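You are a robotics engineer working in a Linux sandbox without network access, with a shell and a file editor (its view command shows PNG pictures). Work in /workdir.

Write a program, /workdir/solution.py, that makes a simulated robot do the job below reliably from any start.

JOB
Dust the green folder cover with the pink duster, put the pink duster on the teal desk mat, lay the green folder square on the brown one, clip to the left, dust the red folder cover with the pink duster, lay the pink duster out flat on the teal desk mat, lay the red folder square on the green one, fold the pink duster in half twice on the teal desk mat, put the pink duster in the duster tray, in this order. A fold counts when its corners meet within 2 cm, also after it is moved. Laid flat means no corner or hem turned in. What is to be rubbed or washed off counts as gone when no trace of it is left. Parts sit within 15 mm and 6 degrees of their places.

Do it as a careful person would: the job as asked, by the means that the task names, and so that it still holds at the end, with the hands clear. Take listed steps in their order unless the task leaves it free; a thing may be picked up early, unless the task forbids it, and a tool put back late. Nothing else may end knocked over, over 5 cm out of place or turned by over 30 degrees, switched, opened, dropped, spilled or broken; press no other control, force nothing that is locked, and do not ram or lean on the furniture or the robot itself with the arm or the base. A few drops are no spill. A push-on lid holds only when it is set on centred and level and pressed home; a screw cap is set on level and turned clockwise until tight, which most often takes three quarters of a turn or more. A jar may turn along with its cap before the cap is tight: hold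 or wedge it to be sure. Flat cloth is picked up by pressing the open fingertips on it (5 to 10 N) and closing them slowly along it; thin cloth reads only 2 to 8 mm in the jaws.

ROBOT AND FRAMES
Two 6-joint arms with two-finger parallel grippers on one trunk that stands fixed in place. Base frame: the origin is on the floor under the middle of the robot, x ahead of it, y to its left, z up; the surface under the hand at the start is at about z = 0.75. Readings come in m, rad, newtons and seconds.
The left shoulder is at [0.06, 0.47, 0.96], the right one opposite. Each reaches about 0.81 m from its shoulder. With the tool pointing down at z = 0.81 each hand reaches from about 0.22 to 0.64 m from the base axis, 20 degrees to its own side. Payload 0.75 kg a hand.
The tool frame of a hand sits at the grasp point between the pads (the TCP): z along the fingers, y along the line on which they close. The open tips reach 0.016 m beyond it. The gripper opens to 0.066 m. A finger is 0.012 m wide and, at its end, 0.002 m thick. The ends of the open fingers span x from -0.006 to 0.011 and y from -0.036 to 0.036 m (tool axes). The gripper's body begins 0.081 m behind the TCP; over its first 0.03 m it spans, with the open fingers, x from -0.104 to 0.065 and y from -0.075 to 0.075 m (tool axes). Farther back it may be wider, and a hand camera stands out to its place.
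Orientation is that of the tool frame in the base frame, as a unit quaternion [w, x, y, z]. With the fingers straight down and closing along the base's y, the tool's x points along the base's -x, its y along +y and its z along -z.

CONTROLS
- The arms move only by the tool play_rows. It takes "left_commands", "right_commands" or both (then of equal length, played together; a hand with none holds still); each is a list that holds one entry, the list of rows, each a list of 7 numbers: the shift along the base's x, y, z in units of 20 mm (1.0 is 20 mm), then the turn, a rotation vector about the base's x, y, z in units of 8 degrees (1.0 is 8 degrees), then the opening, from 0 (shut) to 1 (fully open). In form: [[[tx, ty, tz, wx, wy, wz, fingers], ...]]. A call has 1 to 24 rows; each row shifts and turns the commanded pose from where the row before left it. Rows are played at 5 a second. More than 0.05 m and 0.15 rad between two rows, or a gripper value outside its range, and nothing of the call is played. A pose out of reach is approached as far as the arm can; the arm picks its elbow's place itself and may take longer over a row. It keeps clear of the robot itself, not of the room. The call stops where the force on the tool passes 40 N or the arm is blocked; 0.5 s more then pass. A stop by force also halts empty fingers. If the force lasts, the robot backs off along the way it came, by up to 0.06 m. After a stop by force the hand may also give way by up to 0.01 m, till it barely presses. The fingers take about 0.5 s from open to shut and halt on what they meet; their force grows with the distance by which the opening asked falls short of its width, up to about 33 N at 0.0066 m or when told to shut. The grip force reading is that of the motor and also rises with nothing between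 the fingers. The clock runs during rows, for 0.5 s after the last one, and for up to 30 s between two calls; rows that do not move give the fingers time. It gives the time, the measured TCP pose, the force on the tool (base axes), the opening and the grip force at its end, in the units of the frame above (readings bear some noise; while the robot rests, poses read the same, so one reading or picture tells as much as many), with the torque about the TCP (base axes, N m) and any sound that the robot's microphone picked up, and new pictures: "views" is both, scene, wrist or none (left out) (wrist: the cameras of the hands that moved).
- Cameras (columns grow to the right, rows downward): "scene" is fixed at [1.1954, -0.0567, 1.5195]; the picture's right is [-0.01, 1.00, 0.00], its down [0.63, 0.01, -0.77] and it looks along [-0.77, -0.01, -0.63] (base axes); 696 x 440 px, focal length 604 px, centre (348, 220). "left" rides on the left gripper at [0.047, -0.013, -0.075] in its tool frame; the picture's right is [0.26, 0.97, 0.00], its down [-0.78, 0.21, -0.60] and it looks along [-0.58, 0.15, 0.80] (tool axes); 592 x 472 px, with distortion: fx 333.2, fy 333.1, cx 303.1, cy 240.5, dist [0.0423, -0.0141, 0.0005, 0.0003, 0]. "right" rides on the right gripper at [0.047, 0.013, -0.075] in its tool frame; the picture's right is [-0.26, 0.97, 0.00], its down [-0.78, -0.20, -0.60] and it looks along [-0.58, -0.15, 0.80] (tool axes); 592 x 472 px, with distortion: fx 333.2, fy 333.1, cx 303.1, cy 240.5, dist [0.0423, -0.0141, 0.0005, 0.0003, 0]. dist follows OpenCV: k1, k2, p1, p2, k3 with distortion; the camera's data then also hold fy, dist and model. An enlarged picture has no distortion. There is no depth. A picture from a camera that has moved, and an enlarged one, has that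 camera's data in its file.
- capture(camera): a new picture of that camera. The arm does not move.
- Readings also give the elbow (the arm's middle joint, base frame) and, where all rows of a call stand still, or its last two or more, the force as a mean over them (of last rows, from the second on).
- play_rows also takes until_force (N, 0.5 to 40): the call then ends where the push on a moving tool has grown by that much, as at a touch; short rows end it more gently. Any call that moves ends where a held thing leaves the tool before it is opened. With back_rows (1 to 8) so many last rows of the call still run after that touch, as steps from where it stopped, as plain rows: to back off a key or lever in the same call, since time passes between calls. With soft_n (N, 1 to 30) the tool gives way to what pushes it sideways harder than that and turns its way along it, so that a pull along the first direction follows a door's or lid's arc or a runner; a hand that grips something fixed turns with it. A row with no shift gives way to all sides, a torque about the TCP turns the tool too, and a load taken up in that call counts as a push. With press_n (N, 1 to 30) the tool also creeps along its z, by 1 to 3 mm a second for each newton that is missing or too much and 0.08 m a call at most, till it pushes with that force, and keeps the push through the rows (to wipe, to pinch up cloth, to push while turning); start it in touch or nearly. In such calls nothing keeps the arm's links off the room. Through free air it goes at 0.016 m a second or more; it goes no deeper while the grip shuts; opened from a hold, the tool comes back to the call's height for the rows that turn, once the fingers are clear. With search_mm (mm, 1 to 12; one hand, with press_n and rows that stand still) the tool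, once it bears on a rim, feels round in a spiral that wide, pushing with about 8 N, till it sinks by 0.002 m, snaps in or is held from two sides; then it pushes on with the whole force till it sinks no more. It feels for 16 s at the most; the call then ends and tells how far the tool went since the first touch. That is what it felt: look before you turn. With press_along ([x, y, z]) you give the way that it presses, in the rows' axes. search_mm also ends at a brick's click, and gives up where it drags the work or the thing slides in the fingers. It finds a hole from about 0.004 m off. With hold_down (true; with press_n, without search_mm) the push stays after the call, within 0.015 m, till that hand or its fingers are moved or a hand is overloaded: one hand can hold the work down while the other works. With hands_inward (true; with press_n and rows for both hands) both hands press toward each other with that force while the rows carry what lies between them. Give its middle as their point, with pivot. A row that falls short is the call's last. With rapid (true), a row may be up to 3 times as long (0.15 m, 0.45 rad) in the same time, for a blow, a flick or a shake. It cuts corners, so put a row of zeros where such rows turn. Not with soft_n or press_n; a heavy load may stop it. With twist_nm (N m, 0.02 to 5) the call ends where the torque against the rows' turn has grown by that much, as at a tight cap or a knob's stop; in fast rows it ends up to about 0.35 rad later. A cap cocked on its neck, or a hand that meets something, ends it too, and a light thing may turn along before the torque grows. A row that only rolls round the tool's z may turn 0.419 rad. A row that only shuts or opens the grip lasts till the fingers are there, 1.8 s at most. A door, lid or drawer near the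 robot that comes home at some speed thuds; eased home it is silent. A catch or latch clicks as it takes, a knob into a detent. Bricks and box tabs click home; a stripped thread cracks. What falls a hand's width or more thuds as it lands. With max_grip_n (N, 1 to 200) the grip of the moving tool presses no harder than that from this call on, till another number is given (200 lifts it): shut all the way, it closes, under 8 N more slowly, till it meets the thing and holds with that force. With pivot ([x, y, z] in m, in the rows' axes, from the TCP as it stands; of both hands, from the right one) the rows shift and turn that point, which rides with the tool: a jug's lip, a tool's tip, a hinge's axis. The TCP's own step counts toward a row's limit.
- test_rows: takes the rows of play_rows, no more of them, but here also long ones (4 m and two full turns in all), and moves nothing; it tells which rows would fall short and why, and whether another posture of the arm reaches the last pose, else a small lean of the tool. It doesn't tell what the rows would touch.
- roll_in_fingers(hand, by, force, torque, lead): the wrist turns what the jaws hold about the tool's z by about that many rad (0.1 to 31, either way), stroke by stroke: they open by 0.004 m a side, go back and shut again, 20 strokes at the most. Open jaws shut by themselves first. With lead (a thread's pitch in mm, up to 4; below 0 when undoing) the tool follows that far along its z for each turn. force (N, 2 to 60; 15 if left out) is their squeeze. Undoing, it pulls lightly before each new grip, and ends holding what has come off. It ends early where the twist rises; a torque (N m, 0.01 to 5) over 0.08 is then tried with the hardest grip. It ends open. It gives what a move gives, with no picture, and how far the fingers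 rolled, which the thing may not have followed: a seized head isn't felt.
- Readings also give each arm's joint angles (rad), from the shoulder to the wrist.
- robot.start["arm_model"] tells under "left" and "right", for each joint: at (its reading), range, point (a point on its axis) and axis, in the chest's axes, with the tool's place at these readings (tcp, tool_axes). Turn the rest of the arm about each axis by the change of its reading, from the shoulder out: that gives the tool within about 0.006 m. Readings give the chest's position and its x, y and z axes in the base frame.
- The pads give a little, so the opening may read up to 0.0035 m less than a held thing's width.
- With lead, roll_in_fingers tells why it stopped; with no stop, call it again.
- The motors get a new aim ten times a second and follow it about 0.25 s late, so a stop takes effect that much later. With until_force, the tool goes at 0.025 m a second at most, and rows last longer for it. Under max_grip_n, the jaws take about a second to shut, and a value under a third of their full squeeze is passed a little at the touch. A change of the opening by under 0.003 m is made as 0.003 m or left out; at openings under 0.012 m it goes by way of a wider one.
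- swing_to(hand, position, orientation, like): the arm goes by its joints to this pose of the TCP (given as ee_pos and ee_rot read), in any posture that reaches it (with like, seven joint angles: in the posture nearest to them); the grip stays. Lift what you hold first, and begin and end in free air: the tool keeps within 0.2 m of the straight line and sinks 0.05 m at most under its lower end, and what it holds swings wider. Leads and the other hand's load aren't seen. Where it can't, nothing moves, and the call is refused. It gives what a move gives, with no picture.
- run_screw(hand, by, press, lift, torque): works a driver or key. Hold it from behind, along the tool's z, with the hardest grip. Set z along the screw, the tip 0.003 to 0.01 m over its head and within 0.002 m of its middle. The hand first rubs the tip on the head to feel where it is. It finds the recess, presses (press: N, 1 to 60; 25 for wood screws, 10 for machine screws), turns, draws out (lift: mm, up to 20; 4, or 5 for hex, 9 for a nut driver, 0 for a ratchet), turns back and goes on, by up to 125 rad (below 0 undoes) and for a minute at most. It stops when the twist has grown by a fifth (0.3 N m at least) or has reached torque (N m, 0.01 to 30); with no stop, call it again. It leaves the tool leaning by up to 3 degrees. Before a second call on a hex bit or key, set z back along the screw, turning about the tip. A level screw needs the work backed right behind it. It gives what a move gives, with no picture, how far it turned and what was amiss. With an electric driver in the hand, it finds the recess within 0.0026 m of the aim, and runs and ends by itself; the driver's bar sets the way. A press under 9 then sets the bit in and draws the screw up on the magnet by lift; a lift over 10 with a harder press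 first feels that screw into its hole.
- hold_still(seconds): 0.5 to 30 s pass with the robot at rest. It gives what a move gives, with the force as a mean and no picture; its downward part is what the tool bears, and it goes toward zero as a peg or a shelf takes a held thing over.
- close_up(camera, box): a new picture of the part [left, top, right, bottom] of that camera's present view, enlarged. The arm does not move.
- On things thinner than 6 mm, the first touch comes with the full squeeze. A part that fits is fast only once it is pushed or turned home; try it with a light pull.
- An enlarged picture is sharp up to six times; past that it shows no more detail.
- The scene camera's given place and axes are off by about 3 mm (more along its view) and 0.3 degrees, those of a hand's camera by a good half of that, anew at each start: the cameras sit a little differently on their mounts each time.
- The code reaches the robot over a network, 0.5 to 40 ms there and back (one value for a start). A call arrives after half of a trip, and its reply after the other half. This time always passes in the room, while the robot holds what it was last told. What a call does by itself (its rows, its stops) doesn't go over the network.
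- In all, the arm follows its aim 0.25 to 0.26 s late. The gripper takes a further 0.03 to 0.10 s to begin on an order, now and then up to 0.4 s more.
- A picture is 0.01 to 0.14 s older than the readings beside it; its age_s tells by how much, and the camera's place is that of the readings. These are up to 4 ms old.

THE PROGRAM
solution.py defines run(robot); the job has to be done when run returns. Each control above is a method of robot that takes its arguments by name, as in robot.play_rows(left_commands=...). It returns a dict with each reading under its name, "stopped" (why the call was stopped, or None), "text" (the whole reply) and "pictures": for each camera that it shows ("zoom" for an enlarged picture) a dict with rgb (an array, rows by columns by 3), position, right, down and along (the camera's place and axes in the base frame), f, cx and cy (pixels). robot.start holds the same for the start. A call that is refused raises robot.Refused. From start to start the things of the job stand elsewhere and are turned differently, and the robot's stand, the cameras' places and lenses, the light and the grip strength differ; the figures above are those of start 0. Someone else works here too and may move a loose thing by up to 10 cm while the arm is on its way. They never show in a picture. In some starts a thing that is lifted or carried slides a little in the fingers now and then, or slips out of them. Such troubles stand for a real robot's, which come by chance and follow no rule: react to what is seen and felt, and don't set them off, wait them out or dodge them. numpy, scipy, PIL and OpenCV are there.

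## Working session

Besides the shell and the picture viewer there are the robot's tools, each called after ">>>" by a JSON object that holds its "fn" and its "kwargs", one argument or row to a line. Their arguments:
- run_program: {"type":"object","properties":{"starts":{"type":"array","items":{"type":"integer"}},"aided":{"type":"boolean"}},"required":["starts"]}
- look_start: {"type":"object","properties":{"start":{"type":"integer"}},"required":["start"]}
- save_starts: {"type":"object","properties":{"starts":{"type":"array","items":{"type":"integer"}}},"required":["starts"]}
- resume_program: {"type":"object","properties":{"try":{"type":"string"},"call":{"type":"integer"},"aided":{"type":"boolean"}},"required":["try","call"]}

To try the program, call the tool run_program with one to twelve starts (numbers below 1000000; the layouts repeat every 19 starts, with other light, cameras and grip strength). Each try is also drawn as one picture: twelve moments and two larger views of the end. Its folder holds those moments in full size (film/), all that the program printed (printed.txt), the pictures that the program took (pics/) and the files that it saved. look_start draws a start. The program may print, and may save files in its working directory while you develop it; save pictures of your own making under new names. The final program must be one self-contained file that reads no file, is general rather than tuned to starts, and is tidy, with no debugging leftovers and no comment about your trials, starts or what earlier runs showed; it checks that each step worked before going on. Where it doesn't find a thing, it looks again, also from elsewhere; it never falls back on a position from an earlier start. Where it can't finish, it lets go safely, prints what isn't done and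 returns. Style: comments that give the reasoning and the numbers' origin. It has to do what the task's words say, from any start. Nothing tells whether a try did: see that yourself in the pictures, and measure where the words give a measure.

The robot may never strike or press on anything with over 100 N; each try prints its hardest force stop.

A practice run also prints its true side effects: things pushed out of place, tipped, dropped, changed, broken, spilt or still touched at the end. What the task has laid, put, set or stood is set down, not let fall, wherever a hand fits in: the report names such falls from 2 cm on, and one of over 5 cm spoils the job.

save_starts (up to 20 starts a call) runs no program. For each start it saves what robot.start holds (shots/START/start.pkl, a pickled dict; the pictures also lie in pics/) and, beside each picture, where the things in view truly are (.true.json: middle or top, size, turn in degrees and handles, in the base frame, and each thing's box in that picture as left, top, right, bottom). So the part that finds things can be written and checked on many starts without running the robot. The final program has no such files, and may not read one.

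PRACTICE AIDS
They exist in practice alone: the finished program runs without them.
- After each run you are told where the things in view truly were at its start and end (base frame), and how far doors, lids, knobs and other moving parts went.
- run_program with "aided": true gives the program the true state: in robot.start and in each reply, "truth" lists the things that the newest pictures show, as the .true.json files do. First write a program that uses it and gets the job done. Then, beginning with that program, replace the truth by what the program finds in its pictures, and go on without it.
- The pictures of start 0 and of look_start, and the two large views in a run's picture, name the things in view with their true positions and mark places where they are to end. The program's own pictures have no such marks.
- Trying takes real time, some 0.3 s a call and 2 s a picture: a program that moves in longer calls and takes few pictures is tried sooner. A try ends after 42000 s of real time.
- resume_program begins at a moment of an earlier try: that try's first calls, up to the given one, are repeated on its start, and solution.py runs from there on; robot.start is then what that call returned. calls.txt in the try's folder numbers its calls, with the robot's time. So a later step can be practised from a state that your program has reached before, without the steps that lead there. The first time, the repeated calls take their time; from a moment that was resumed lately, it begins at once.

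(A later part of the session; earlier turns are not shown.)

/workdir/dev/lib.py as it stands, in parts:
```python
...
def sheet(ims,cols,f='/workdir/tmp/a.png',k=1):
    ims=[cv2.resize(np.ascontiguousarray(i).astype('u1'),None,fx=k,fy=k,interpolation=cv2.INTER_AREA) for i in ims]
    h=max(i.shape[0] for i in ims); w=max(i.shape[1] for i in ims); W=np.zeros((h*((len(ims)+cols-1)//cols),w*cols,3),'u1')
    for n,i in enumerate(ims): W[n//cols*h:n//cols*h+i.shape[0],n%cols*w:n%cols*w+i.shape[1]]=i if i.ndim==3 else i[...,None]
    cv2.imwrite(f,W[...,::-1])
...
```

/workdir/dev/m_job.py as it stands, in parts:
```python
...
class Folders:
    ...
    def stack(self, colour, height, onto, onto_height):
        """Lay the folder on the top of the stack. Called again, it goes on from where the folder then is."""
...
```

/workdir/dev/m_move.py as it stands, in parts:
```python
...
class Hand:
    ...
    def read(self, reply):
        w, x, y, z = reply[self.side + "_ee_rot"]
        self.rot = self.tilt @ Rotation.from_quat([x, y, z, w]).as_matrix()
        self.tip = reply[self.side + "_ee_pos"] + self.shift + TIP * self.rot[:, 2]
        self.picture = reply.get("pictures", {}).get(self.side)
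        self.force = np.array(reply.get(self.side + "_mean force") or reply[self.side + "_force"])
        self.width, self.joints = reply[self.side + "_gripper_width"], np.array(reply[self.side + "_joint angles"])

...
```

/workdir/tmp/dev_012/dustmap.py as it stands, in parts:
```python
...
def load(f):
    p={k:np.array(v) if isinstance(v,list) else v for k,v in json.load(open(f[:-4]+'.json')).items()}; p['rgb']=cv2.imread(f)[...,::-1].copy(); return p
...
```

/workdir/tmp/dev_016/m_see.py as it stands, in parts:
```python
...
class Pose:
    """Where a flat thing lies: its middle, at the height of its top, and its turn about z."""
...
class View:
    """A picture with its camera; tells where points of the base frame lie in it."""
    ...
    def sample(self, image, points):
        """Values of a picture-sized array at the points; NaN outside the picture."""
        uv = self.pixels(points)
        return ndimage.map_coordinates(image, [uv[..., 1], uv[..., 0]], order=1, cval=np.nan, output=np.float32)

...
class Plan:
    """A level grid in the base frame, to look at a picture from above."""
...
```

```bash
cd /workdir; sed -n 440,870p dev/m_job.py
```

```text
            watchful = np.linalg.norm(cover.middle - was.middle) > 0.005
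        raise Failed(f"the {colour} folder does not stay put")

    def dust(self, colour, height):
        """Wipe all of the cover twice with 5 N, a third of what would drag the folder along. A patch is clean
        when it has lost its dust and another wipe takes nothing more off; the others are scrubbed, harder."""
        cover = self.desk.find(colour, height)
        if not self.left.holding:
            self.take_near_corners()
        self.hold_aside()
        cover = self.desk.find(colour, height, cover)
        dusty = self.dusty.setdefault(colour, self.desk.greyness(colour, cover))
        cover = self.wipe(colour, cover, self.whole_cover(), 5)
        grey, strokes = self.desk.greyness(colour, cover), self.whole_cover()
        for again in range(5):
            cover = self.wipe(colour, cover, strokes, 5 + 0.7 * again)
            before, grey = grey, self.desk.greyness(colour, cover)
            note_dust(dusty, before, grey) #D
            # Under a glint the dust hardly shows; two scrubs that change nothing settle that.
            left_over = (before - grey > 0.015) | (dusty - grey < 0.05) & (again < 2)
            if not left_over.any():
                break
            strokes = [self.scrub(spot) for spot in PATCHES[left_over]]
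        if np.mean(dusty - grey < 0.05) > 0.25:
            raise Failed(f"dust is left on the {colour} cover")

    # -- folding

    def first_fold(self):
        """Hang the duster from its near hem, lay its free half down going outward, and come back over it.
        Returns the near corners of the strip."""
        self.take_near_corners()
        # The right hand takes the strip's left end next. The farther left the mat lies,
        # the more that end is shifted and turned toward it.
        mat, length = self.desk.mat, DUSTER_LENGTH - BITE
        far = ramp(mat.middle[1], -0.19, -0.11)
        hem = Pose(*mat.at(-0.118 + 0.022 * far, np.clip(-0.16 - mat.middle[1], -0.03, 0.03) - 0.012 * far), mat.yaw + np.radians(18) * far)
        ends = self.hem_ends(hem)

        def go(way, step=0.025, **options):
            travel(ends, [hem.ahead * out + Z * up for out, up in way], step, **options)

        travel([(hand, hand.aim, hand.aim_rot) for hand in self.hands], [0.10 * Z], 0.035)
        go([(0.02, length + 0.07), (-0.04, length + 0.06)], 0.035)
        go([(-0.04, length + 0.025), (0, length), (0.54 * length, 0.72 * length), (0.78 * length, 0.44 * length), (0.82 * length, 0.32 * length)])
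        go([(0.55 * length, 0.4 * length), (BITE + 0.04, 0.075), (BITE + 0.008, 0.045)], views="wrist")
        guesses = [hem.at(-0.023, side * DUSTER_WIDTH / 2, CLOTH_TOP - MAT_TOP) for side in (1, -1)]
        corners = self.corners_from_hands(guesses, 0.035)
        note_corners("bottom", corners, (3, 2)) #D
        for k, (hand, side) in enumerate(zip(self.hands, (1, -1))):
            if corners[k] is None and corners[1 - k] is not None:
                # A hand that leans for reach may have its corner out of view, but sees the hem farther in.
                view, corner = hand.view(), corners[1 - k] + side * DUSTER_WIDTH * hem.left
                offset, clarity = find_hem(view, likeness(view, "pale"), corner - side * 0.05 * hem.left, -hem.ahead, 0.025, 0.006)
                corners[k] = corner - hem.ahead * offset * (clarity > 0.35)
                note_corners("derived", corners, (3, 2), False) #D
        if any(corner is None for corner in corners) or abs(np.linalg.norm(corners[0] - corners[1]) - DUSTER_WIDTH) > 0.02:
            raise Failed("the duster's lower half does not lie flat")
        # The top layer comes to lie inside the second fold, which pushes its left end out by 19 mm
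        # (pi times the cloth's thickness); so it is laid a little to the right.
        across = level(corners[0] - corners[1])
        middle = (corners[0] + corners[1]) / 2 + np.cross(across, Z) * (BITE - 0.011) + across * PRE
        goals = [(hand, at_height(middle + side * across * SPAN / 2, MAT_TOP + 0.013), rot) for (hand, _, rot), side in zip(ends, (1, -1))]
        steer(*[(hand, tip + 0.012 * Z, rot) for hand, tip, rot in goals])
        steer(*goals, step=0.008)
        log("placed", [Goal(*g[:2]) for g in goals]) #D
        let_go(self.hands, -hem.ahead, BITE + 0.009)
        log("fold1", wrist=self.hands) #D
        park(*self.hands)
        return corners

    def second_fold(self, corners):
        """Take the strip's left end, both layers, and lay it on the right end; corners are those of the lower layer.
        Returns the place of the four corners and the direction from them to the new fold."""
        hand, across = self.right, level(corners[0] - corners[1])
        ahead = np.cross(across, Z)
        # The scene camera sees the right end some millimetres off, but tells well how far it moves from here on.
        before = self.desk.strip_corner(corners[1] + across * PRE / 2, -ahead, -across)
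        note_corners("strip", [before, before], (1, 2)) #D
        if before is None:
            raise Failed("the folded duster is not where it was laid")
        bite = Bite(hand, corners[0] + ahead * E2, -across, azimuth(ahead), D2, 0.006, LEAN2)
        hover([bite])
        pinch([bite], PRESS2, FOLLOW2)
        # Two layers read 4 to 6.5 mm in the jaws, the top one alone 3.4 mm at most, and a doubled edge 9 mm.
        if not 0.0036 < hand.width < 0.0075:
            put_back([bite])
            raise Failed("the folded duster's end did not come up whole")
        hand.holding = True
        # The strip is dragged left, which straightens it and brings the fold within easy reach of the left hand.
        drag = max(min(-0.175, self.desk.mat.middle[1]) - corners[1][1], 0.03)
        halfway, rot = (turn(ahead, np.radians(LEAN2 + lean)) @ bite.rot for lean in (10, TURN2))
        lifted = bite.tip + across * (drag - 0.043) + 0.13 * Z
        play(hand.path().to(lifted, halfway, step=0.025))
        shift = across * drag
        after = self.desk.strip_corner(before + shift, -ahead, -across)
        if after is not None:
            # Dragged lengthwise the strip keeps near its line; an edge far off that is the hand's, in front of it.
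            off = at_height(after - before - shift, 0)
            shift = shift + off - ahead * (off @ ahead) * (abs(off @ ahead) > 0.018)
        corner = corners[1] + shift
        note_corners("dragged", [corner, corners[1] + across * drag], (2, 2)) #D
        # Let go, the hem that is turned up in the jaws falls outward, to 14 mm less than the bite's depth.
        off = bite.landed - bite.tip
        depth, station = D2 - off @ across, E2 + off @ ahead
        end = at_height(corner + ahead * (station + AIM2[0]) + across * (depth - 0.014 + AIM2[1]), MAT_TOP + 0.024)
        travel([(hand, end, rot)], [across * 0.11 + 0.11 * Z, across * 0.045 + 0.076 * Z, across * 0.022 + 0.036 * Z])
        steer((hand, end + 0.012 * Z, rot))
        steer((hand, end, rot), step=0.008)
        log("placed", [Goal(hand, end)]) #D
        let_go([hand], -across + 0.4 * Z, D2 + 0.012)
        inspect(self, hand, corner, across) #D
        park(hand)
        log("fold2") #D
        return corner, across

    def fold_twice(self):
        if not self.lies_flat():
            self.lay_flat()
        self.packet = self.second_fold(self.first_fold())

    def into_tray(self, near):
        """Take the packet by its fold and draw it over the tray's wall. It stays nearly flat all the way;
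        hung up, its layers would fan out."""
        corner, across = self.packet
        hand, ahead = self.left, np.cross(across, Z)
        tray = self.desk.find("pale", TRAY_TOP, near)
        fold = at_height(corner + ahead * E4 + across * 0.150, 0.768)
        for attempt in range(4):
            hover([Bite(hand, fold, -across, azimuth(ahead), D4, 0.008, LEAN4)])
            view = hand.view()
            offset, clarity = find_hem(view, likeness(view, "pale"), fold, across, 0.03, 0.0)
            note("# spine", round(offset * 1000), round(clarity, 2)) #D
            if clarity < 0.35:
                raise Failed("the folded duster is not where it was laid")
            fold = fold + offset * across
            bite = Bite(hand, fold, -across, azimuth(ahead), D4, 0.008, LEAN4)
            pinch([bite], PRESS4, FOLLOW4)
            if hand.width > 0.006:
                break
            put_back([bite])
        else:
            raise Failed("the folded duster could not be picked up")
        hand.holding = True
        tray = self.desk.follow("pale", tray)
        # The packet goes as straight as the tray's length allows.
        station = np.clip(tray.local(fold)[0], -0.04, 0.04)
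        rot = turn(Z, tray.yaw - np.radians(azimuth(ahead))) @ bite.rot
        path = hand.path().to(at_height(hand.tip + 0.02 * across, DRAG_Z + 0.01), step=0.02)
        play(path.to(at_height(tray.at(station, -0.12), DRAG_Z), rot, step=0.025))
        log("wall", at=tray, cloth=True) #D
        note("# tray moved?", self.desk.has_moved("pale", tray)) #D
        play(hand.path().to(at_height(tray.at(station, -0.02), DRAG_Z - 0.005), step=0.015).to(at_height(tray.at(station, 0.035), 0.80), step=0.012))
        steer((hand, at_height(tray.at(station, 0.052), TABLE_TOP + 0.026), rot), step=0.008)
        log("in", at=tray, cloth=True) #D
        let_go([hand], tray.left, 0.030)
        park(hand)
        log("end", at=tray, cloth=True) #D


# ----------------------------------------------------------------------------- the folders

SLOPE, CARRY_SLOPE, SKEW, FOLDER_BITE = np.radians(35), np.radians(20), np.radians(8), 0.033
OVERHANG = 0.052        # a folder is set down this far to the right, which leaves the lower finger 2 cm of room


def tab_grip(folder, share, station=-0.017):
    """Tip, orientation and snug opening of the right hand on a folder's tab. At share 0 the folder lies flat
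    and the hand slopes, so that its body clears the desk. Toward share 1 the folder is raised about its
    spine and the hand flattens until the jaws lie along it. The hand is skewed a little for reach."""
    raised, slope = share * CARRY_SLOPE, SLOPE + share * (CARRY_SLOPE - SLOPE)
    spine = folder.at(station, FOLDER_SIZE[1] / 2, -FOLDER_THICKNESS)
    edge = spine + turn(folder.ahead, -raised) @ (Z * FOLDER_THICKNESS / 2 - folder.left * (FOLDER_SIZE[1] + TAB))
    wedge, sloped = FOLDER_BITE * np.tan(slope - raised), turn(folder.ahead, -slope)
    tip = edge + sloped @ (FOLDER_BITE * (folder.left + np.tan(SKEW) * folder.ahead) + Z * wedge / 2)
    return tip, sloped @ folder.axes @ turn(Z, -SKEW) @ pointing(0, 90, 90), FOLDER_THICKNESS + wedge


def upper_side(rot):
    """The direction from the lower finger to the upper one."""
    return rot[:, 1] * np.sign(rot[2, 1])


def to_right(folder, distance):
    return Pose(*folder.at(0, -distance), folder.yaw)


def push(hand, point, direction, distance, rot, opening, covered=0.0):
    """Push a folder by that point of its top edge with the fingertips. They first feel how high its top is,
    or that of what covers it, so that they keep to the upper half of its edge and off what lies beneath."""
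    top = point + direction * 0.07 + covered * Z
    play(hand.path().to(top + 0.11 * Z, rot, opening).to(top + 0.035 * Z, rot, step=0.025))
    steer((hand, top + 0.012 * Z, rot))
    steer((hand, top - 0.006 * Z, rot), step=0.008)
    point = point + Z * (np.clip(hand.tip[2] - top[2], -0.007, 0.007) - 0.006)
    start = point - direction * 0.030
    play(hand.path().to(top + 0.04 * Z, step=0.025).to(at_height(start, top[2] + 0.034), step=0.025))
    steer((hand, start + 0.014 * Z, rot))
    steer((hand, start + 0.003 * Z + 0.008 * direction, rot), step=0.008)
    # The finger's side is 7 mm from its middle.
    steer((hand, point - direction * 0.011, rot), step=0.010)
    if distance > 0.012:
        # Most of the way in one go: creeping along, a folder catches on the hinge seam of the one beneath.
        steer((hand, point + direction * (distance - 0.011), rot), step=0.025)
    steer((hand, point + direction * (distance - 0.007), rot), step=0.010)
    play(hand.path().by(-direction * 0.03 + 0.01 * Z, step=0.015).by(0.11 * Z))


class Folders:
    """Takes the folders off the tray and lays them on the stack."""

    def __init__(self, desk):
        self.desk, self.left, self.right = desk, desk.left, desk.right
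        self.stack_top = self.tray = self.taken_from = None
        self.slid = {"green": 0.0, "red": 0.0}      # how far each has been pushed out already

    def slide_out(self, colour, folder, distance, hold_tray):
        """Push the folder by its spine until a finger fits under its tab. The tray is light and may go along
        with a folder that lies right on it, so the right hand's lower fingertip stands against its wall."""
        tip, rot, snug = tab_grip(folder, 0, -0.05)
        pusher = pointing(np.degrees(folder.yaw) - 90)
        paths = [self.left.path().to(folder.at(-0.05, 0.15, 0.20), pusher, JAW)]
        block = folder.at(-0.05, -FOLDER_SIZE[1] / 2 - TAB - 0.005, -FOLDER_THICKNESS - 0.023) + upper_side(rot) * JAW / 2
        if hold_tray:
            paths.append(self.right.path().to(block - 0.05 * folder.left + 0.10 * Z, rot, JAW).to(block - 0.03 * folder.left + 0.025 * Z, rot, step=0.025))
        play(*paths)
        if self.desk.has_moved(colour, folder):
            raise Failed(f"the {colour} folder was moved")
        if hold_tray:
            steer((self.right, block - 0.012 * folder.left + 0.006 * Z, rot))
            steer((self.right, block, rot), step=0.008)
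        push(self.left, folder.at(0, FOLDER_SIZE[1] / 2), -folder.left, distance, pusher, JAW)
        self.slid[colour] += distance
        log("slid", at=folder) #D
        if hold_tray:
            play(self.right.path().by(-0.07 * folder.left + 0.02 * Z, step=0.015))
        park(self.left, self.right)

    def pick(self, colour, folder):
        hand = self.right
        tip, rot, snug = tab_grip(folder, 0)
        back = -rot[:, 2]
        play(hand.path().to(tip + 0.10 * back + 0.07 * Z, rot, snug + 0.022).to(tip + 0.10 * back, rot, step=0.025))
        if self.desk.has_moved(colour, folder):
            raise Failed(f"the {colour} folder was moved")
        steer((hand, tip + 0.06 * back, rot), step=0.015)
        steer((hand, tip + 0.02 * back, rot), step=0.012)
        steer((hand, tip, rot), step=0.010)
        log("tab", at=folder) #D
        path, lag = hand.path().to(grip=snug, rows=2), np.clip(hand.aim - hand.tip, -0.012, 0.012)
        for share in np.linspace(0, 1, 8)[1:]:
            tip, rot, snug = tab_grip(folder, share)
            path.to(tip + lag + 0.010 * Z, rot, snug - 0.004, step=0.015)
        self.taken_from = folder
        play(path.to(grip=0).to(rows=3), max_grip_n=200)
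        log("raised", at=folder) #D
        if not 0.009 < hand.width < 0.020:
            self.slid[colour] -= 0.010
            raise Failed(f"the {colour} folder is not in the jaws")
        hand.holding = True
        play(hand.path().by(0.055 * Z - 0.015 * folder.left, step=0.02))

    def carry_over(self, place):
        tip, rot, _ = tab_grip(place, 1)
        play(self.right.path().to(at_height(tip, max(self.right.aim[2], tip[2] + 0.08)), rot, step=0.03))
        log("carried", at=place) #D

    def put(self, place):
        """Set the spine down first, then lower the tab, which ends overhanging, with the lower finger free.
        In this posture the hand may truly be 25 mm lower than it reads. So the jaws open wide enough for
        the lower finger to meet the desk before the upper one levers the folder up, and go down in steps."""
        hand = self.right
        tip, rot, _ = tab_grip(place, 1)
        steer((hand, tip + 0.04 * Z, rot), step=0.015)
        lag = np.clip(hand.aim - hand.tip, -0.012, 0.012)
        play(hand.path().to(tip + lag + 0.004 * Z, rot, step=0.008))
        hand.holding, self.taken_from = False, None
        path = hand.path()
        for share in np.linspace(1, 0, 8)[1:]:
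            tip, rot, snug = tab_grip(place, share)
            more = 0.014 * (1 - share)
            path.to(tip + lag + upper_side(rot) * more / 2 + 0.010 * Z, rot, snug + 0.006 + more, step=0.012)
        play(path)
        for _ in range(3):
            if (hand.tip - hand.aim + lag)[2] > 0.005:
                break
            play(hand.path().by(-0.007 * Z))
        log("lowered", at=place) #D
        touching = (hand.tip - hand.aim + lag)[2] > 0.005
        path = hand.path().to(at_height(hand.aim, hand.tip[2] + 0.008 * touching), rows=2)
        play(path.by(-0.05 * place.left, step=0.012).by(0.10 * Z - 0.01 * place.left))
        park(hand)

    def put_back(self):
        """Lay the folder in the jaws down where it was taken from."""
        place = self.taken_from
        self.carry_over(place)
        self.put(place)

    def square(self, colour, onto):
        """Push the folder by its edges until it lies square on the top of the stack."""
        under = self.stack_top
        place = under.moved(0, 0, z=FOLDER_THICKNESS)
        folder = self.desk.find(colour, place.middle[2], to_right(place, OVERHANG))
        extra = {}      # for each way of pushing, by how much it has fallen short
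        for attempt in range(9):
            log("square", at=place) #D
            dragged = self.desk.spine_offset(onto, under)
            note("# spine", round(dragged * 1000)) #D
            if dragged > 0.008 and attempt < 6:
                # Caught on the seam, it has taken the lower one along: push both back, then itself for a run-up.
                rot = pointing(np.degrees(under.yaw) + 90)
                push(self.right, under.at(0, FOLDER_SIZE[1] / 2 + dragged + 0.003), -under.left, dragged + 0.003, rot, JAW, FOLDER_THICKNESS)
                push(self.right, folder.at(0, FOLDER_SIZE[1] / 2 - dragged - 0.003), -folder.left, 0.025, rot, JAW)
                park(self.right)
                folder = self.desk.find(colour, place.middle[2], to_right(folder, dragged + 0.028))
                continue
            ahead, left, _ = folder.local(place.middle)
            twist = place.yaw - folder.yaw
            if np.hypot(ahead, left) > 0.13:
                raise Failed(f"the {colour} folder is not on the stack")
            # Well inside the 15 mm and 6 degrees allowed, which leaves room for the camera's error.
            slack = 1.0 if attempt < 4 else 1.6
            if np.hypot(ahead, left) < 0.006 * slack and abs(twist) < np.radians(2.4) * slack:
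                return folder
            if abs(ahead) > abs(left) + 0.12 * abs(twist):
                way, direction = ("ahead", np.sign(ahead)), np.sign(ahead) * folder.ahead
                point, distance = folder.middle - direction * FOLDER_SIZE[0] / 2, abs(ahead)
                rot, opening = pointing(np.degrees(folder.yaw)), JAW
            else:
                # A push off the middle turns the folder; 0.027 m2 is its gyration about the pushed edge.
                # The step at the tab's end is avoided.
                station = np.clip(0.027 * twist / (left or 1e-6), -0.14, 0.14)
                station = max(station, 0.016) if station > -0.004 else min(station, -0.024)
                distance = left + station * twist
                way, direction = ("left", np.sign(distance)), np.sign(distance) * folder.left
                tab = TAB if station < 0 < distance else 0.0
                point, distance = folder.at(station, 0) - direction * (FOLDER_SIZE[1] / 2 + tab), abs(distance)
                rot, opening = pointing(np.degrees(folder.yaw) + 90), 0.0
            push(self.right, point, direction, max(distance + extra.get(way, 0), 0.001), rot, opening)
            park(self.right)
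            pushed, folder = folder.local(point), self.desk.find(colour, place.middle[2], folder.moved(*(direction * distance)[:2]))
            extra[way] = extra.get(way, 0) + np.clip(distance - (folder.at(*pushed) - point) @ direction, -0.005, 0.005)
        raise Failed(f"the {colour} folder does not lie square")

    def stack(self, colour, height, onto, onto_height):
        """Lay the folder on the top of the stack. Called again, it goes on from where the folder then is."""
        if self.stack_top is None:
            self.stack_top = self.desk.find(onto, onto_height, self.desk.mat.moved(0, -0.335))
        folder = self.desk.find(colour, height)
        if np.linalg.norm((folder.middle - self.stack_top.middle)[:2]) > 0.15:
            if self.tray is None:
                self.tray = to_right(folder, -0.012)
            # At first the green folder overhangs the red one by 28 mm and the red one lies flush with the tray.
            # Far folders are slid farther, until the right hand reaches the tab.
            for distance in np.arange(0.038 if colour == "red" else 0.027, 0.064, 0.004) - self.slid[colour]:
                tip, rot, _ = tab_grip(to_right(folder, distance), 0)
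                if spare_reach(tip - (TIP + HAND) * rot[:, 2] - SHOULDER[RIGHT]) > 0.004:
                    break
            if distance > 0.005:
                self.slide_out(colour, folder, distance, colour == "red")
                folder = self.desk.find(colour, height, to_right(folder, distance))
            self.stack_top = self.desk.find(onto, onto_height, self.stack_top)
            self.pick(colour, folder)
            self.carry_over(self.beside_stack())
            self.stack_top = self.desk.follow(onto, self.stack_top)
            self.put(self.beside_stack())
        self.stack_top = self.desk.follow(onto, self.stack_top)
        self.stack_top = self.square(colour, onto)

    def beside_stack(self):
        return to_right(self.stack_top.moved(0, 0, z=FOLDER_THICKNESS), OVERHANG)


# ----------------------------------------------------------------------------- the job

# The tops of the folders: brown on another one, red on the tray, and green on red.
BROWN_TOP, RED_TOP, GREEN_TOP = TABLE_TOP + 2 * FOLDER_THICKNESS, TRAY_TOP + FOLDER_THICKNESS, TRAY_TOP + 2 * FOLDER_THICKNESS


def let_go_safely(duster, folders):
    """After a step has gone wrong: set down what is held and take the hands clear."""
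    if folders.taken_from is not None and duster.right.width > 0.009 and duster.right.holding:
        folders.put_back()
    folders.taken_from = None
    duster.set_down()
    for hand in duster.hands:
        # A sloping hand may have a finger under a folder, so it draws back before it rises.
        sloping = hand.rot[2, 2] > -0.65
        path = hand.path().to(hand.tip + 0.006 * Z, grip=max(hand.grip, 0.05 if sloping else 0.03), rows=3)
        play(path.by(-0.07 * level(hand.rot[:, 2]) if sloping else 0.05 * Z, step=0.015))
    park(*duster.hands)


def run(robot):
    desk = Desk(robot, Hand(robot, LEFT), Hand(robot, RIGHT))
    duster, folders = Duster(desk), Folders(desk)
    G["job"] = duster #D
    steps = {
        "clear the view": lambda: park(*duster.hands),
        "find the desk mat": desk.find_mat,
        "dust the green cover": lambda: duster.dust("green", GREEN_TOP),
        "put the duster on the mat": duster.lay_flat,
        "lay the green folder on the brown one": lambda: folders.stack("green", GREEN_TOP, "brown", BROWN_TOP),
        "dust the red cover": lambda: duster.dust("red", RED_TOP),
        "lay the duster out flat": duster.lay_flat,
        "lay the red folder on the green one": lambda: folders.stack("red", RED_TOP, "green", BROWN_TOP + FOLDER_THICKNESS),
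        "fold the duster twice": duster.fold_twice,
        "put the duster in the tray": lambda: duster.into_tray(folders.tray),
    }
    steps = choose(steps, duster, folders) #D
    for index, (name, step) in enumerate(steps.items()):
        for _ in range(4):
            note("###", name) #D
            try:
                step()
                break
            except (Failed, robot.Refused) as trouble:
                note(traceback.format_exc()) #D
                print(f"Could not {name}: {trouble}")
            for _ in range(3):
                try:
                    let_go_safely(duster, folders)
                    break
                except (Failed, robot.Refused) as trouble:
                    print(f"While taking the hands clear: {trouble}")
        else:
            print("Not done: " + "; ".join(list(steps)[index:]) + ".")
            return
    print("Done.")
```

```bash
cd /workdir; ls runs | tail -14; for s in 2015 2025; do d=$(ls -d runs/017_start$s); echo == $s; awk '/### fold the duster twice/{f=1} f' $d/trace.txt | cut -c1-150 | grep -v '^park\|^SWING' ; done
```

```text
016_start1913
016_start1915
017_start2015
017_start2016
017_start2017
017_start2021
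017_start2022
017_start2024
017_start2025
017_start2026
017_start2027
017_start2028
017_start2030
017_start2031
== 2015
### fold the duster twice
# at laid short=3 filled=1.03 [355 52] [341 -248] [613 -253] [627 49]
## find from_scene teal [487 -94 754] -1.1 0.99
# at scene [355 52] [341 -248] [612 -253] [627 49]
hover:821 t=478.5 l [356 34 874] e=[-5 3 7] ln=8 F=[1 -2 4] w=65.5 g=0  
hover:821 t=478.5 r [344 -226 872] e=[-5 2 5] ln=7 F=[1 1 3] w=65.9 g=0  
# moved? teal [0 0 0] 0.99
# cal left 85 [0 1 1] [ 0.1 -0.1  0. ]
# cal right 93 [0 -1 -1] [ 0.2 -0.1 -0.2]
# at wrist [360 52] [346 -242]
pinch:827 t=479.9 l [361 35 814] e=[-5 3 7] ln=8 F=[0 -2 3] w=32.0 g=0  
pinch:827 t=479.9 r [349 -222 812] e=[-5 0 5] ln=7 F=[1 0 3] w=32.0 g=0  
# off low left [-5 3 57] w 32.0
# off low right [-5 0 55] w 32.0
pinch:829 t=481.0 l [365 34 777] e=[-6 6 4] ln=9 F=[-1 2 3] w=32.0 g=0  
pinch:829 t=481.0 r [356 -225 779] e=[-3 -3 4] ln=9 F=[2 0 4] w=32.0 g=0  
pinch:830 t=482.2 l [366 36 758] e=[-6 10 1] ln=9 F=[-6 10 2] w=32.0 g=0  
pinch:830 t=482.2 r [354 -223 762] e=[-2 -3 5] ln=9 F=[1 0 3] w=32.0 g=0  
# off down left [0 4 0] w 32.0
# off down right [1 -1 4] w 32.0
pinch:835 t=490.5 l [366 30 759] e=[-5 4 3] ln=9 F=[-5 7 9] w=6.2 g=15  
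pinch:835 t=490.5 r [354 -221 759] e=[-2 -2 3] ln=9 F=[-2 -2 9] w=7.4 g=2  
# off shut left [0 -2 2] w 6.2
# off shut right [0 1 1] w 7.4
pinch:840 t=491.8 l [367 38 790] e=[-12 8 -14] ln=8 F=[0 0 -5] w=2.3 g=26  
pinch:840 t=491.8 r [356 -222 799] e=[-11 -1 -5] ln=8 F=[-1 1 -5] w=2.7 g=21  
# off lifted left [1 6 32] w 2.3
# off lifted right [2 0 42] w 2.7
first_fold:1101 t=492.9 l [371 34 887] e=[-7 5 -17] ln=8 F=[0 0 -4] w=2.3 g=24  
first_fold:1101 t=492.9 r [357 -222 898] e=[-9 0 -6] ln=8 F=[-1 1 -5] w=2.7 g=21  
first_fold:1102 t=495.1 l [311 -20 1063] e=[-3 1 -1] ln=16 F=[-5 13 -8] w=2.3 g=25  
first_fold:1102 t=495.1 r [389 -267 1064] e=[-1 3 0] ln=6 F=[8 5 3] w=2.7 g=21  
first_fold:1103 t=499.0 l [537 52 836] e=[-9 2 0] ln=17 F=[-9 7 1] w=2.3 g=25  
first_fold:1103 t=499.0 r [612 -198 831] e=[-10 2 -5] ln=8 F=[-16 -8 1] w=2.7 g=20  
first_fold:1104 t=501.3 l [376 5 791] e=[-6 5 -11] ln=8 F=[9 -16 -4] w=2.3 g=25  
first_fold:1104 t=501.3 r [451 -251 797] e=[-7 -1 -5] ln=6 F=[8 5 -4] w=2.7 g=21  
# at bottom [318 7] [401 -267]
first_fold:1122 t=502.7 l [341 -13 782] e=[-3 9 -8] ln=9 F=[7 -12 -3] w=2.3 g=25  
first_fold:1122 t=502.7 r [415 -264 783] e=[-4 -3 -1] ln=9 F=[8 4 -3] w=2.7 g=20  
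first_fold:1123 t=503.9 l [340 -19 779] e=[-2 7 4] ln=10 F=[1 -1 2] w=2.3 g=25  
first_fold:1123 t=503.9 r [414 -261 776] e=[-3 -1 8] ln=10 F=[-2 -1 4] w=2.7 g=20  
# off placed left [2 -2 12] w 2.3
# off placed right [1 2 9] w 2.7
let_go:848 t=506.0 l [321 -19 848] e=[-4 11 -17] ln=9 F=[-1 1 -5] w=32.0 g=0  
let_go:848 t=506.0 r [393 -270 850] e=[-8 -6 -8] ln=8 F=[0 -1 -5] w=32.4 g=0  
# at strip [398 -287] [398 -287]
hover:821 t=512.1 r [379 11 872] e=[-6 0 2] ln=23 F=[1 1 3] w=65.9 g=0  
pinch:827 t=513.2 r [378 11 811] e=[-7 0 0] ln=22 F=[0 2 3] w=41.7 g=0  
# off low right [-7 0 50] w 41.7
pinch:829 t=514.5 r [382 8 779] e=[-9 -3 -4] ln=24 F=[-7 -13 2] w=41.7 g=0  
pinch:830 t=515.4 r [385 10 765] e=[-9 -5 -3] ln=24 F=[-8 -14 3] w=41.7 g=0  
# off down right [0 -2 4] w 41.7
pinch:835 t=518.1 r [392 -7 759] e=[-13 15 -8] ln=24 F=[4 13 7] w=5.9 g=12  
# off shut right [7 -18 -2] w 5.9
pinch:840 t=519.4 r [388 -24 784] e=[-7 -6 -20] ln=24 F=[4 9 -4] w=4.3 g=25  
# off lifted right [3 -36 23] w 4.3
second_fol:1152 t=520.9 r [363 51 865] e=[-8 -7 -25] ln=18 F=[4 7 -3] w=4.3 g=25  
# at dragged [375 -187] [375 -179]
second_fol:1165 t=523.5 r [415 -124 814] e=[-5 0 0] ln=29 F=[1 1 3] w=4.3 g=25  
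second_fol:1166 t=524.7 r [424 -144 791] e=[-7 2 1] ln=28 F=[1 1 4] w=4.3 g=25  
second_fol:1167 t=525.6 r [426 -149 779] e=[-8 -2 2] ln=28 F=[-3 -4 8] w=4.3 g=25  
# off placed right [-1 -4 1] w 4.3
let_go:848 t=527.7 r [429 -172 863] e=[-11 -3 -14] ln=26 F=[-1 0 -5] w=48.4 g=0  
inspect:611 t=529.2 r [334 -183 860] e=[-7 -6 -10] ln=1 F=[0 -3 -4] w=65.9 g=0  
### put the duster in the tray
## find from_scene pale [441 299 785] -2.9 0.65
hover:821 t=537.0 l [393 -38 876] e=[-5 3 4] ln=15 F=[2 -2 4] w=65.9 g=0  
# spine 2 0.94
pinch:827 t=538.1 l [393 -35 815] e=[-5 4 3] ln=15 F=[1 -3 4] w=50.3 g=0  
# off low left [-5 4 53] w 50.3
pinch:829 t=539.3 l [396 -35 780] e=[-7 8 -1] ln=15 F=[-8 10 2] w=50.3 g=0  
pinch:830 t=540.2 l [398 -38 765] e=[-7 9 -1] ln=16 F=[-9 13 2] w=50.3 g=0  
# off down left [0 1 3] w 50.3
pinch:835 t=542.9 l [421 -69 762] e=[5 11 -5] ln=19 F=[-9 16 8] w=8.6 g=24  
# off shut left [23 -30 0] w 8.6
pinch:840 t=544.2 l [417 -67 783] e=[-7 14 -23] ln=17 F=[-1 1 -6] w=8.6 g=23  
# off lifted left [19 -28 22] w 8.6
# moved? pale [0 0 0] 0.67
into_tray:1208 t=547.4 l [400 185 828] e=[-3 4 -2] ln=15 F=[9 -6 -3] w=8.6 g=23  
# moved? pale [0 1 0] 0.59
# tray moved? False
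into_tray:1211 t=550.7 l [408 338 809] e=[-3 2 9] ln=16 F=[2 -1 4] w=8.6 g=23  
into_tray:1212 t=552.2 l [411 353 775] e=[-4 2 8] ln=16 F=[0 -1 3] w=8.2 g=23  
let_go:848 t=554.4 l [407 369 854] e=[-9 3 -3] ln=16 F=[-1 0 -6] w=29.6 g=0  
== 2025
### fold the duster twice
# at laid short=5 filled=1.01 [346 67] [345 -229] [613 -229] [611 68]
## find from_scene teal [481 -81 754] -0.3 1.0
# at scene [346 67] [346 -229] [613 -229] [611 68]
hover:821 t=476.9 l [349 47 870] e=[-3 0 3] ln=8 F=[-1 -1 3] w=66.0 g=0  
hover:821 t=476.9 r [352 -213 875] e=[0 -3 7] ln=7 F=[1 1 3] w=66.0 g=0  
# moved? teal [0 0 0] 1.0
# cal left 89 [0 1 0] [-0.1 -0.   0. ]
# cal right 95 [0 0 0] [-0.3 -0.1  0. ]
# at wrist [349 67] [349 -229]
pinch:827 t=478.2 l [352 46 810] e=[-4 0 2] ln=8 F=[0 -2 3] w=31.9 g=0  
pinch:827 t=478.2 r [356 -213 816] e=[0 -4 9] ln=7 F=[1 1 3] w=31.8 g=0  
# off low left [-4 0 52] w 31.9
# off low right [0 -4 59] w 31.8
pinch:829 t=479.5 l [356 49 779] e=[-4 2 2] ln=9 F=[-1 2 2] w=31.9 g=0  
pinch:829 t=479.5 r [357 -211 779] e=[2 -6 8] ln=9 F=[2 1 3] w=31.8 g=0  
pinch:830 t=480.6 l [358 47 760] e=[-2 2 2] ln=9 F=[1 0 3] w=31.9 g=0  
pinch:830 t=480.6 r [355 -212 760] e=[1 -8 8] ln=9 F=[-2 -3 7] w=31.9 g=0  
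# off down left [2 0 3] w 31.9
# off down right [0 -2 3] w 31.9
pinch:835 t=484.3 l [361 45 758] e=[1 -1 -1] ln=10 F=[-1 1 8] w=2.7 g=23  
pinch:835 t=484.3 r [356 -209 761] e=[2 -6 9] ln=9 F=[-2 -3 9] w=6.9 g=17  
# off shut left [5 -2 0] w 2.7
# off shut right [1 0 4] w 6.9
pinch:840 t=485.6 l [363 48 788] e=[-10 3 -15] ln=9 F=[-1 -2 -5] w=2.7 g=23  
pinch:840 t=485.6 r [361 -214 802] e=[-7 -5 -4] ln=8 F=[0 2 -6] w=2.9 g=8  
# off lifted left [7 1 30] w 2.7
# off lifted right [6 -5 44] w 2.9
first_fold:1101 t=486.8 l [366 45 886] e=[-7 0 -16] ln=8 F=[-1 -2 -4] w=2.6 g=23  
first_fold:1101 t=486.8 r [363 -214 900] e=[-5 -5 -6] ln=8 F=[1 3 -5] w=2.9 g=7  
first_fold:1102 t=488.9 l [307 -14 1062] e=[0 -3 -2] ln=16 F=[3 -6 2] w=2.6 g=22  
first_fold:1102 t=488.9 r [389 -258 1063] e=[3 1 -1] ln=6 F=[7 7 4] w=2.9 g=8  
first_fold:1103 t=492.8 l [533 59 836] e=[-5 -4 0] ln=13 F=[1 -2 2] w=2.6 g=22  
first_fold:1103 t=492.8 r [612 -186 834] e=[-6 0 -2] ln=12 F=[-13 -4 1] w=2.9 g=8  
first_fold:1104 t=495.2 l [372 12 794] e=[-3 1 -8] ln=8 F=[6 -12 -2] w=2.5 g=23  
first_fold:1104 t=495.2 r [450 -238 797] e=[-4 0 -5] ln=6 F=[7 7 -4] w=2.9 g=8  
# at bottom [316 11] [395 -262]
first_fold:1122 t=496.8 l [335 -10 786] e=[-2 3 -1] ln=9 F=[-4 10 2] w=2.5 g=23  
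first_fold:1122 t=496.8 r [408 -261 782] e=[-3 -3 -2] ln=9 F=[7 5 -5] w=2.9 g=7  
first_fold:1123 t=497.9 l [335 -10 767] e=[-2 5 -1] ln=9 F=[-4 10 2] w=2.5 g=22  
first_fold:1123 t=497.9 r [410 -260 775] e=[1 -4 6] ln=10 F=[1 1 3] w=2.9 g=8  
# off placed left [0 2 0] w 2.5
# off placed right [3 -1 8] w 2.9
let_go:848 t=500.0 l [322 -12 839] e=[0 8 -20] ln=9 F=[0 -1 -5] w=31.7 g=0  
let_go:848 t=500.0 r [390 -271 853] e=[-4 -10 -6] ln=9 F=[1 -1 -4] w=31.6 g=0  
# at strip [397 -278] [397 -278]
hover:821 t=506.1 r [380 11 873] e=[-2 -4 2] ln=23 F=[1 2 3] w=65.6 g=0  
pinch:827 t=507.2 r [380 11 812] e=[-2 -4 1] ln=23 F=[0 1 4] w=41.9 g=0  
# off low right [-2 -4 51] w 41.9
pinch:829 t=508.4 r [382 11 779] e=[-2 -8 -3] ln=23 F=[-8 -14 3] w=41.9 g=0  
pinch:830 t=509.3 r [384 16 766] e=[0 -8 -1] ln=23 F=[-1 -3 3] w=41.9 g=0  
# off down right [1 1 5] w 41.9
pinch:835 t=512.0 r [386 0 762] e=[-9 13 -5] ln=23 F=[3 14 8] w=5.1 g=23  
# off shut right [4 -15 1] w 5.1
pinch:840 t=513.3 r [387 -21 785] e=[-3 -10 -22] ln=23 F=[3 7 -4] w=4.2 g=23  
# off lifted right [4 -36 24] w 4.2
second_fol:1152 t=514.9 r [368 51 868] e=[-2 -6 -22] ln=18 F=[7 14 -2] w=4.1 g=23  
# at dragged [368 -184] [371 -178]
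second_fol:1165 t=517.4 r [416 -127 813] e=[0 -4 -1] ln=28 F=[0 1 3] w=4.1 g=23  
second_fol:1166 t=518.5 r [421 -142 789] e=[-2 -3 -2] ln=28 F=[-1 0 4] w=4.1 g=23  
second_fol:1167 t=519.4 r [423 -144 780] e=[-1 -4 0] ln=28 F=[1 1 5] w=4.1 g=23  
# off placed right [1 0 2] w 4.1
let_go:848 t=521.5 r [424 -170 865] e=[-7 -7 -15] ln=26 F=[-1 0 -6] w=48.2 g=0  
inspect:611 t=523.0 r [332 -182 864] e=[-2 -9 -6] ln=1 F=[-2 -3 -2] w=65.6 g=0  
### put the duster in the tray
## find from_scene pale [521 258 785] -2.0 0.78
hover:821 t=530.4 l [391 -39 872] e=[-3 -1 1] ln=16 F=[-1 -1 3] w=66.0 g=0  
# spine -8 0.94
pinch:827 t=531.6 l [393 -42 807] e=[-3 4 -4] ln=15 F=[-8 11 1] w=50.0 g=0  
# off low left [-3 4 46] w 50.0
pinch:829 t=532.8 l [395 -49 787] e=[-3 1 -1] ln=17 F=[-3 2 2] w=50.0 g=0  
pinch:830 t=533.9 l [395 -46 766] e=[-4 0 1] ln=16 F=[-1 -1 4] w=50.0 g=0  
# off down left [-1 -1 4] w 50.0
pinch:835 t=536.6 l [414 -75 764] e=[5 5 -2] ln=19 F=[-9 17 11] w=12.2 g=17  
# off shut left [18 -29 2] w 12.2
pinch:840 t=538.4 l [413 -76 785] e=[-4 10 -24] ln=20 F=[3 -1 -4] w=9.6 g=23  
# off lifted left [18 -31 23] w 9.6
# moved? pale [-8 0 0] 0.73
into_tray:1208 t=541.5 l [474 141 822] e=[-3 2 -8] ln=15 F=[9 -6 -3] w=9.5 g=23  
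# moved? pale [7 0 0] 0.44
# tray moved? False
into_tray:1211 t=544.7 l [477 294 798] e=[-5 -1 -2] ln=16 F=[9 -3 -3] w=9.5 g=23  
into_tray:1212 t=546.1 l [486 311 786] e=[-2 -1 8] ln=16 F=[1 -2 4] w=9.5 g=23  
let_go:848 t=548.2 l [481 326 861] e=[-7 -1 -7] ln=16 F=[0 0 -5] w=30.2 g=0  
```

```bash
cd /workdir; ls runs/017_start2015 | head -100; cat dev/foldsum.py; cat tmp/s.py
```

```text
calls.txt
film
film.png
pics
printed.txt
solution.py
trace.txt
v001_wrist_left.pkl
v001_wrist_left.png
v002_wrist_right.pkl
v002_wrist_right.png
v003_cover_scene.pkl
v003_cover_scene.png
v004_cover_scene.pkl
v004_cover_scene.png
v005_cover_scene.pkl
v005_cover_scene.png
v006_laid_scene.pkl
v006_laid_scene.png
v007_slid_scene.pkl
v007_slid_scene.png
v008_raised_scene.pkl
v008_raised_scene.png
v009_carried_scene.pkl
v009_carried_scene.png
v010_lowered_scene.pkl
v010_lowered_scene.png
v011_square_scene.pkl
v011_square_scene.png
v012_square_scene.pkl
v012_square_scene.png
v013_wrist_left.pkl
v013_wrist_left.png
v014_wrist_right.pkl
v014_wrist_right.png
v015_cover_scene.pkl
v015_cover_scene.png
v016_cover_scene.pkl
v016_cover_scene.png
v017_cover_scene.pkl
v017_cover_scene.png
v018_laid_scene.pkl
v018_laid_scene.png
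v019_slid_scene.pkl
v019_slid_scene.png
v020_raised_scene.pkl
v020_raised_scene.png
v021_carried_scene.pkl
v021_carried_scene.png
v022_lowered_scene.pkl
v022_lowered_scene.png
v023_square_scene.pkl
v023_square_scene.png
v024_square_scene.pkl
v024_square_scene.png
v025_square_scene.pkl
v025_square_scene.png
v026_square_scene.pkl
v026_square_scene.png
v027_square_scene.pkl
v027_square_scene.png
v028_laid_scene.pkl
v028_laid_scene.png
v029_wrist_left.pkl
v029_wrist_left.png
v030_wrist_right.pkl
v030_wrist_right.png
v031_bottom_left.pkl
v031_bottom_left.png
v032_bottom_right.pkl
v032_bottom_right.png
v033_fold1_left.pkl
v033_fold1_left.png
v034_fold1_right.pkl
v034_fold1_right.png
v035_strip_scene.pkl
v035_strip_scene.png
v036_low_right.pkl
v036_low_right.png
v037_dragged_scene.pkl
v037_dragged_scene.png
v038_inspectA_right.pkl
v038_inspectA_right.png
v039_fold2_scene.pkl
v039_fold2_scene.png
v040_low_left.pkl
v040_low_left.png
v041_wall_scene.pkl
v041_wall_scene.png
v042_end_scene.pkl
v042_end_scene.png
import re,glob,sys,numpy as np
# corners relative to bottom-right (c2) for each fold stage
for f in sorted(glob.glob(f'runs/{sys.argv[1]}_*/trace.txt')):
    L=open(f).read().split('### fold_twice')
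    if len(L)<2: continue
    print(f[5:18]); 
    for l in L[1].split('\n'):
        m=re.match(r'## (\w+) (\[\[.*\]\])',l)
        if m and m[1] in sys.argv[2].split(','):
            o=np.array([[int(x) for x in r.split()] for r in re.findall(r'\[([-\d ]+)\]',m[2])])
            g=max(np.linalg.norm((a-b)[:2]) for a in o for b in o)
            if g>100: print(f"  {m[1]:9} L top-bot {(o[0]-o[3]).tolist()} R top-bot {(o[1]-o[2]).tolist()} c2 {o[2].tolist()} c3 {o[3].tolist()}")
            else: print(f"  {m[1]:9} c1 {(o[1]-o[2]).tolist()} c0 {(o[0]-o[2]).tolist()} c3 {(o[3]-o[2]).tolist()} gap {g:.0f}  c2 {o[2].tolist()}")
        elif re.match(r'# off (shut|lifted) right',l) or 'Failed:' in l or 'Blocked:' in l: print('    ',l[:100])
exec(open('/workdir/dev/lib.py').read())
# usage: s.py cols scale file...
fs=sum([sorted(glob.glob(a)) for a in sys.argv[3:]],[]); print([f.split('/')[1][-4:]+f.split('/')[-1][:12] for f in fs])
sheet([cv2.imread(f)[...,::-1] for f in fs],int(sys.argv[1]),k=float(sys.argv[2]))
```

```bash
cd /workdir; python tmp/s.py 4 0.8 'runs/017_start20*/v*_inspectA_right.png'
```

```text
['2015v038_inspect', '2017v042_inspect', '2022v038_inspect', '2024v037_inspect', '2025v038_inspect', '2026v039_inspect', '2027v042_inspect', '2031v044_inspect']
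```

View /workdir/tmp/a.png

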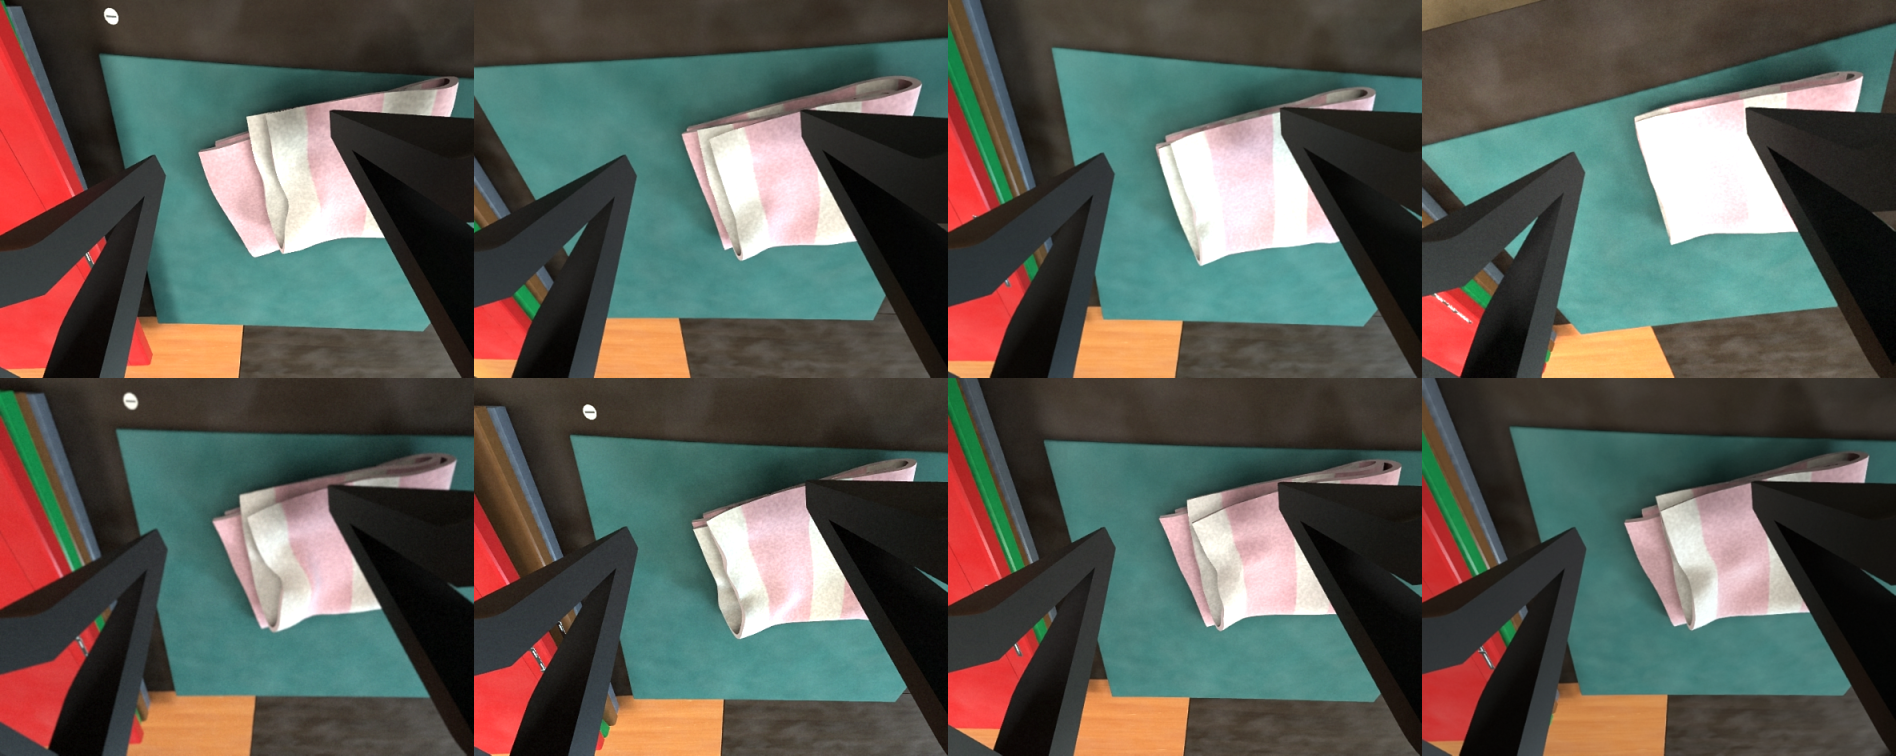

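```bash
cd /workdir; cat dev/lib.py; cat > tmp/rect.py <<'E'
exec(open('/workdir/dev/lib.py').read())
exec(open('/workdir/dev/m_kin.py').read()); exec(open('/workdir/dev/m_see.py').read())
import pickle
ims=[]
for f in sorted(glob.glob(sys.argv[1])):
    d=pickle.load(open(f,'rb')); v=View.__new__(View); v.__dict__=d['view']; v.rgb=np.float32(cv2.imread(f[:-3]+'png')[...,::-1])
    corner,across=d['truth']['packet']; ahead=np.cross(across,Z)
    P=Plan(Pose(*corner[:2],float(sys.argv[2]),np.arctan2(ahead[1],ahead[0])),-.03,.16,-.05,.17,.0005)
    im=np.stack([np.nan_to_num(v.sample(v.rgb[...,c],P.points)) for c in range(3)],-1)[::-1,::-1].clip(0,255).astype('u1').copy()
    H,W=im.shape[:2]
    def px(u,w): return int(W-1-(w+.05)/.0005),int(H-1-(u+.03)/.0005)
    for w in np.arange(-.04,.16,.02): cv2.line(im,px(-.03,w),px(-.02,w),(255,255,0),1)
    cv2.drawMarker(im,px(0,0),(255,0,0),cv2.MARKER_CROSS,40,1); cv2.drawMarker(im,px(.062,.024),(0,0,255),cv2.MARKER_CROSS,20,1)
    cv2.putText(im,f.split('/')[1][-4:],(5,20),0,.7,(255,255,0),2)
    ims.append(im)
sheet(ims,4,k=1.0)
E
python tmp/rect.py 'runs/017*/v*inspectA*.pkl' 0.768
```

```text
import pickle,json,glob,sys
for part in ('m_kin','m_move','m_see'): exec(open(f'/workdir/dev/{part}.py').read())
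np.set_printoptions(precision=1,suppress=True,linewidth=200)
def loadpic(f):
    p=json.load(open(f[:-4]+'.json')); p['rgb']=cv2.imread(f)[...,::-1].copy(); return p
def start_truth(s):
    seen={}
    for c in ['scene','left','right']:
        for t in json.load(open(f'/workdir/shots/{s}/pics/000_{c}.true.json'))['things']:
            if 'centre' in t: seen[t['name']]=t
    return seen
def tpose(t): return Pose(*t['centre'][:2],t['foot_top_z'][1],np.radians(t['yaw']+90))
def err(p,t): return np.r_[(p.middle-t.middle)[:2]*1000,np.degrees(p.yaw-t.yaw)]
def draw(im,view,pose,shape,col=(255,255,0)):
    for u,v in view.pixels(pose.middle+shape[0]@pose.axes.T): cv2.circle(im,(int(round(u)),int(round(v))),1,col,-1)
def sheet(ims,cols,f='/workdir/tmp/a.png',k=1):
    ims=[cv2.resize(np.ascontiguousarray(i).astype('u1'),None,fx=k,fy=k,interpolation=cv2.INTER_AREA) for i in ims]
    h=max(i.shape[0] for i in ims); w=max(i.shape[1] for i in ims); W=np.zeros((h*((len(ims)+cols-1)//cols),w*cols,3),'u1')
    for n,i in enumerate(ims): W[n//cols*h:n//cols*h+i.shape[0],n%cols*w:n%cols*w+i.shape[1]]=i if i.ndim==3 else i[...,None]
    cv2.imwrite(f,W[...,::-1])
def loadv(f):
    d=pickle.load(open(f[:-4]+'.pkl','rb')); v=View.__new__(View); v.__dict__.update(d['view']); v.rgb=np.float32(cv2.imread(f)[...,::-1]); return v,d
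def jobsrc():
    src=open('/workdir/dev/m_job.py').read(); exec('\n'.join(l for l in src.split('\n') if not l.endswith('#D')),globals())
```

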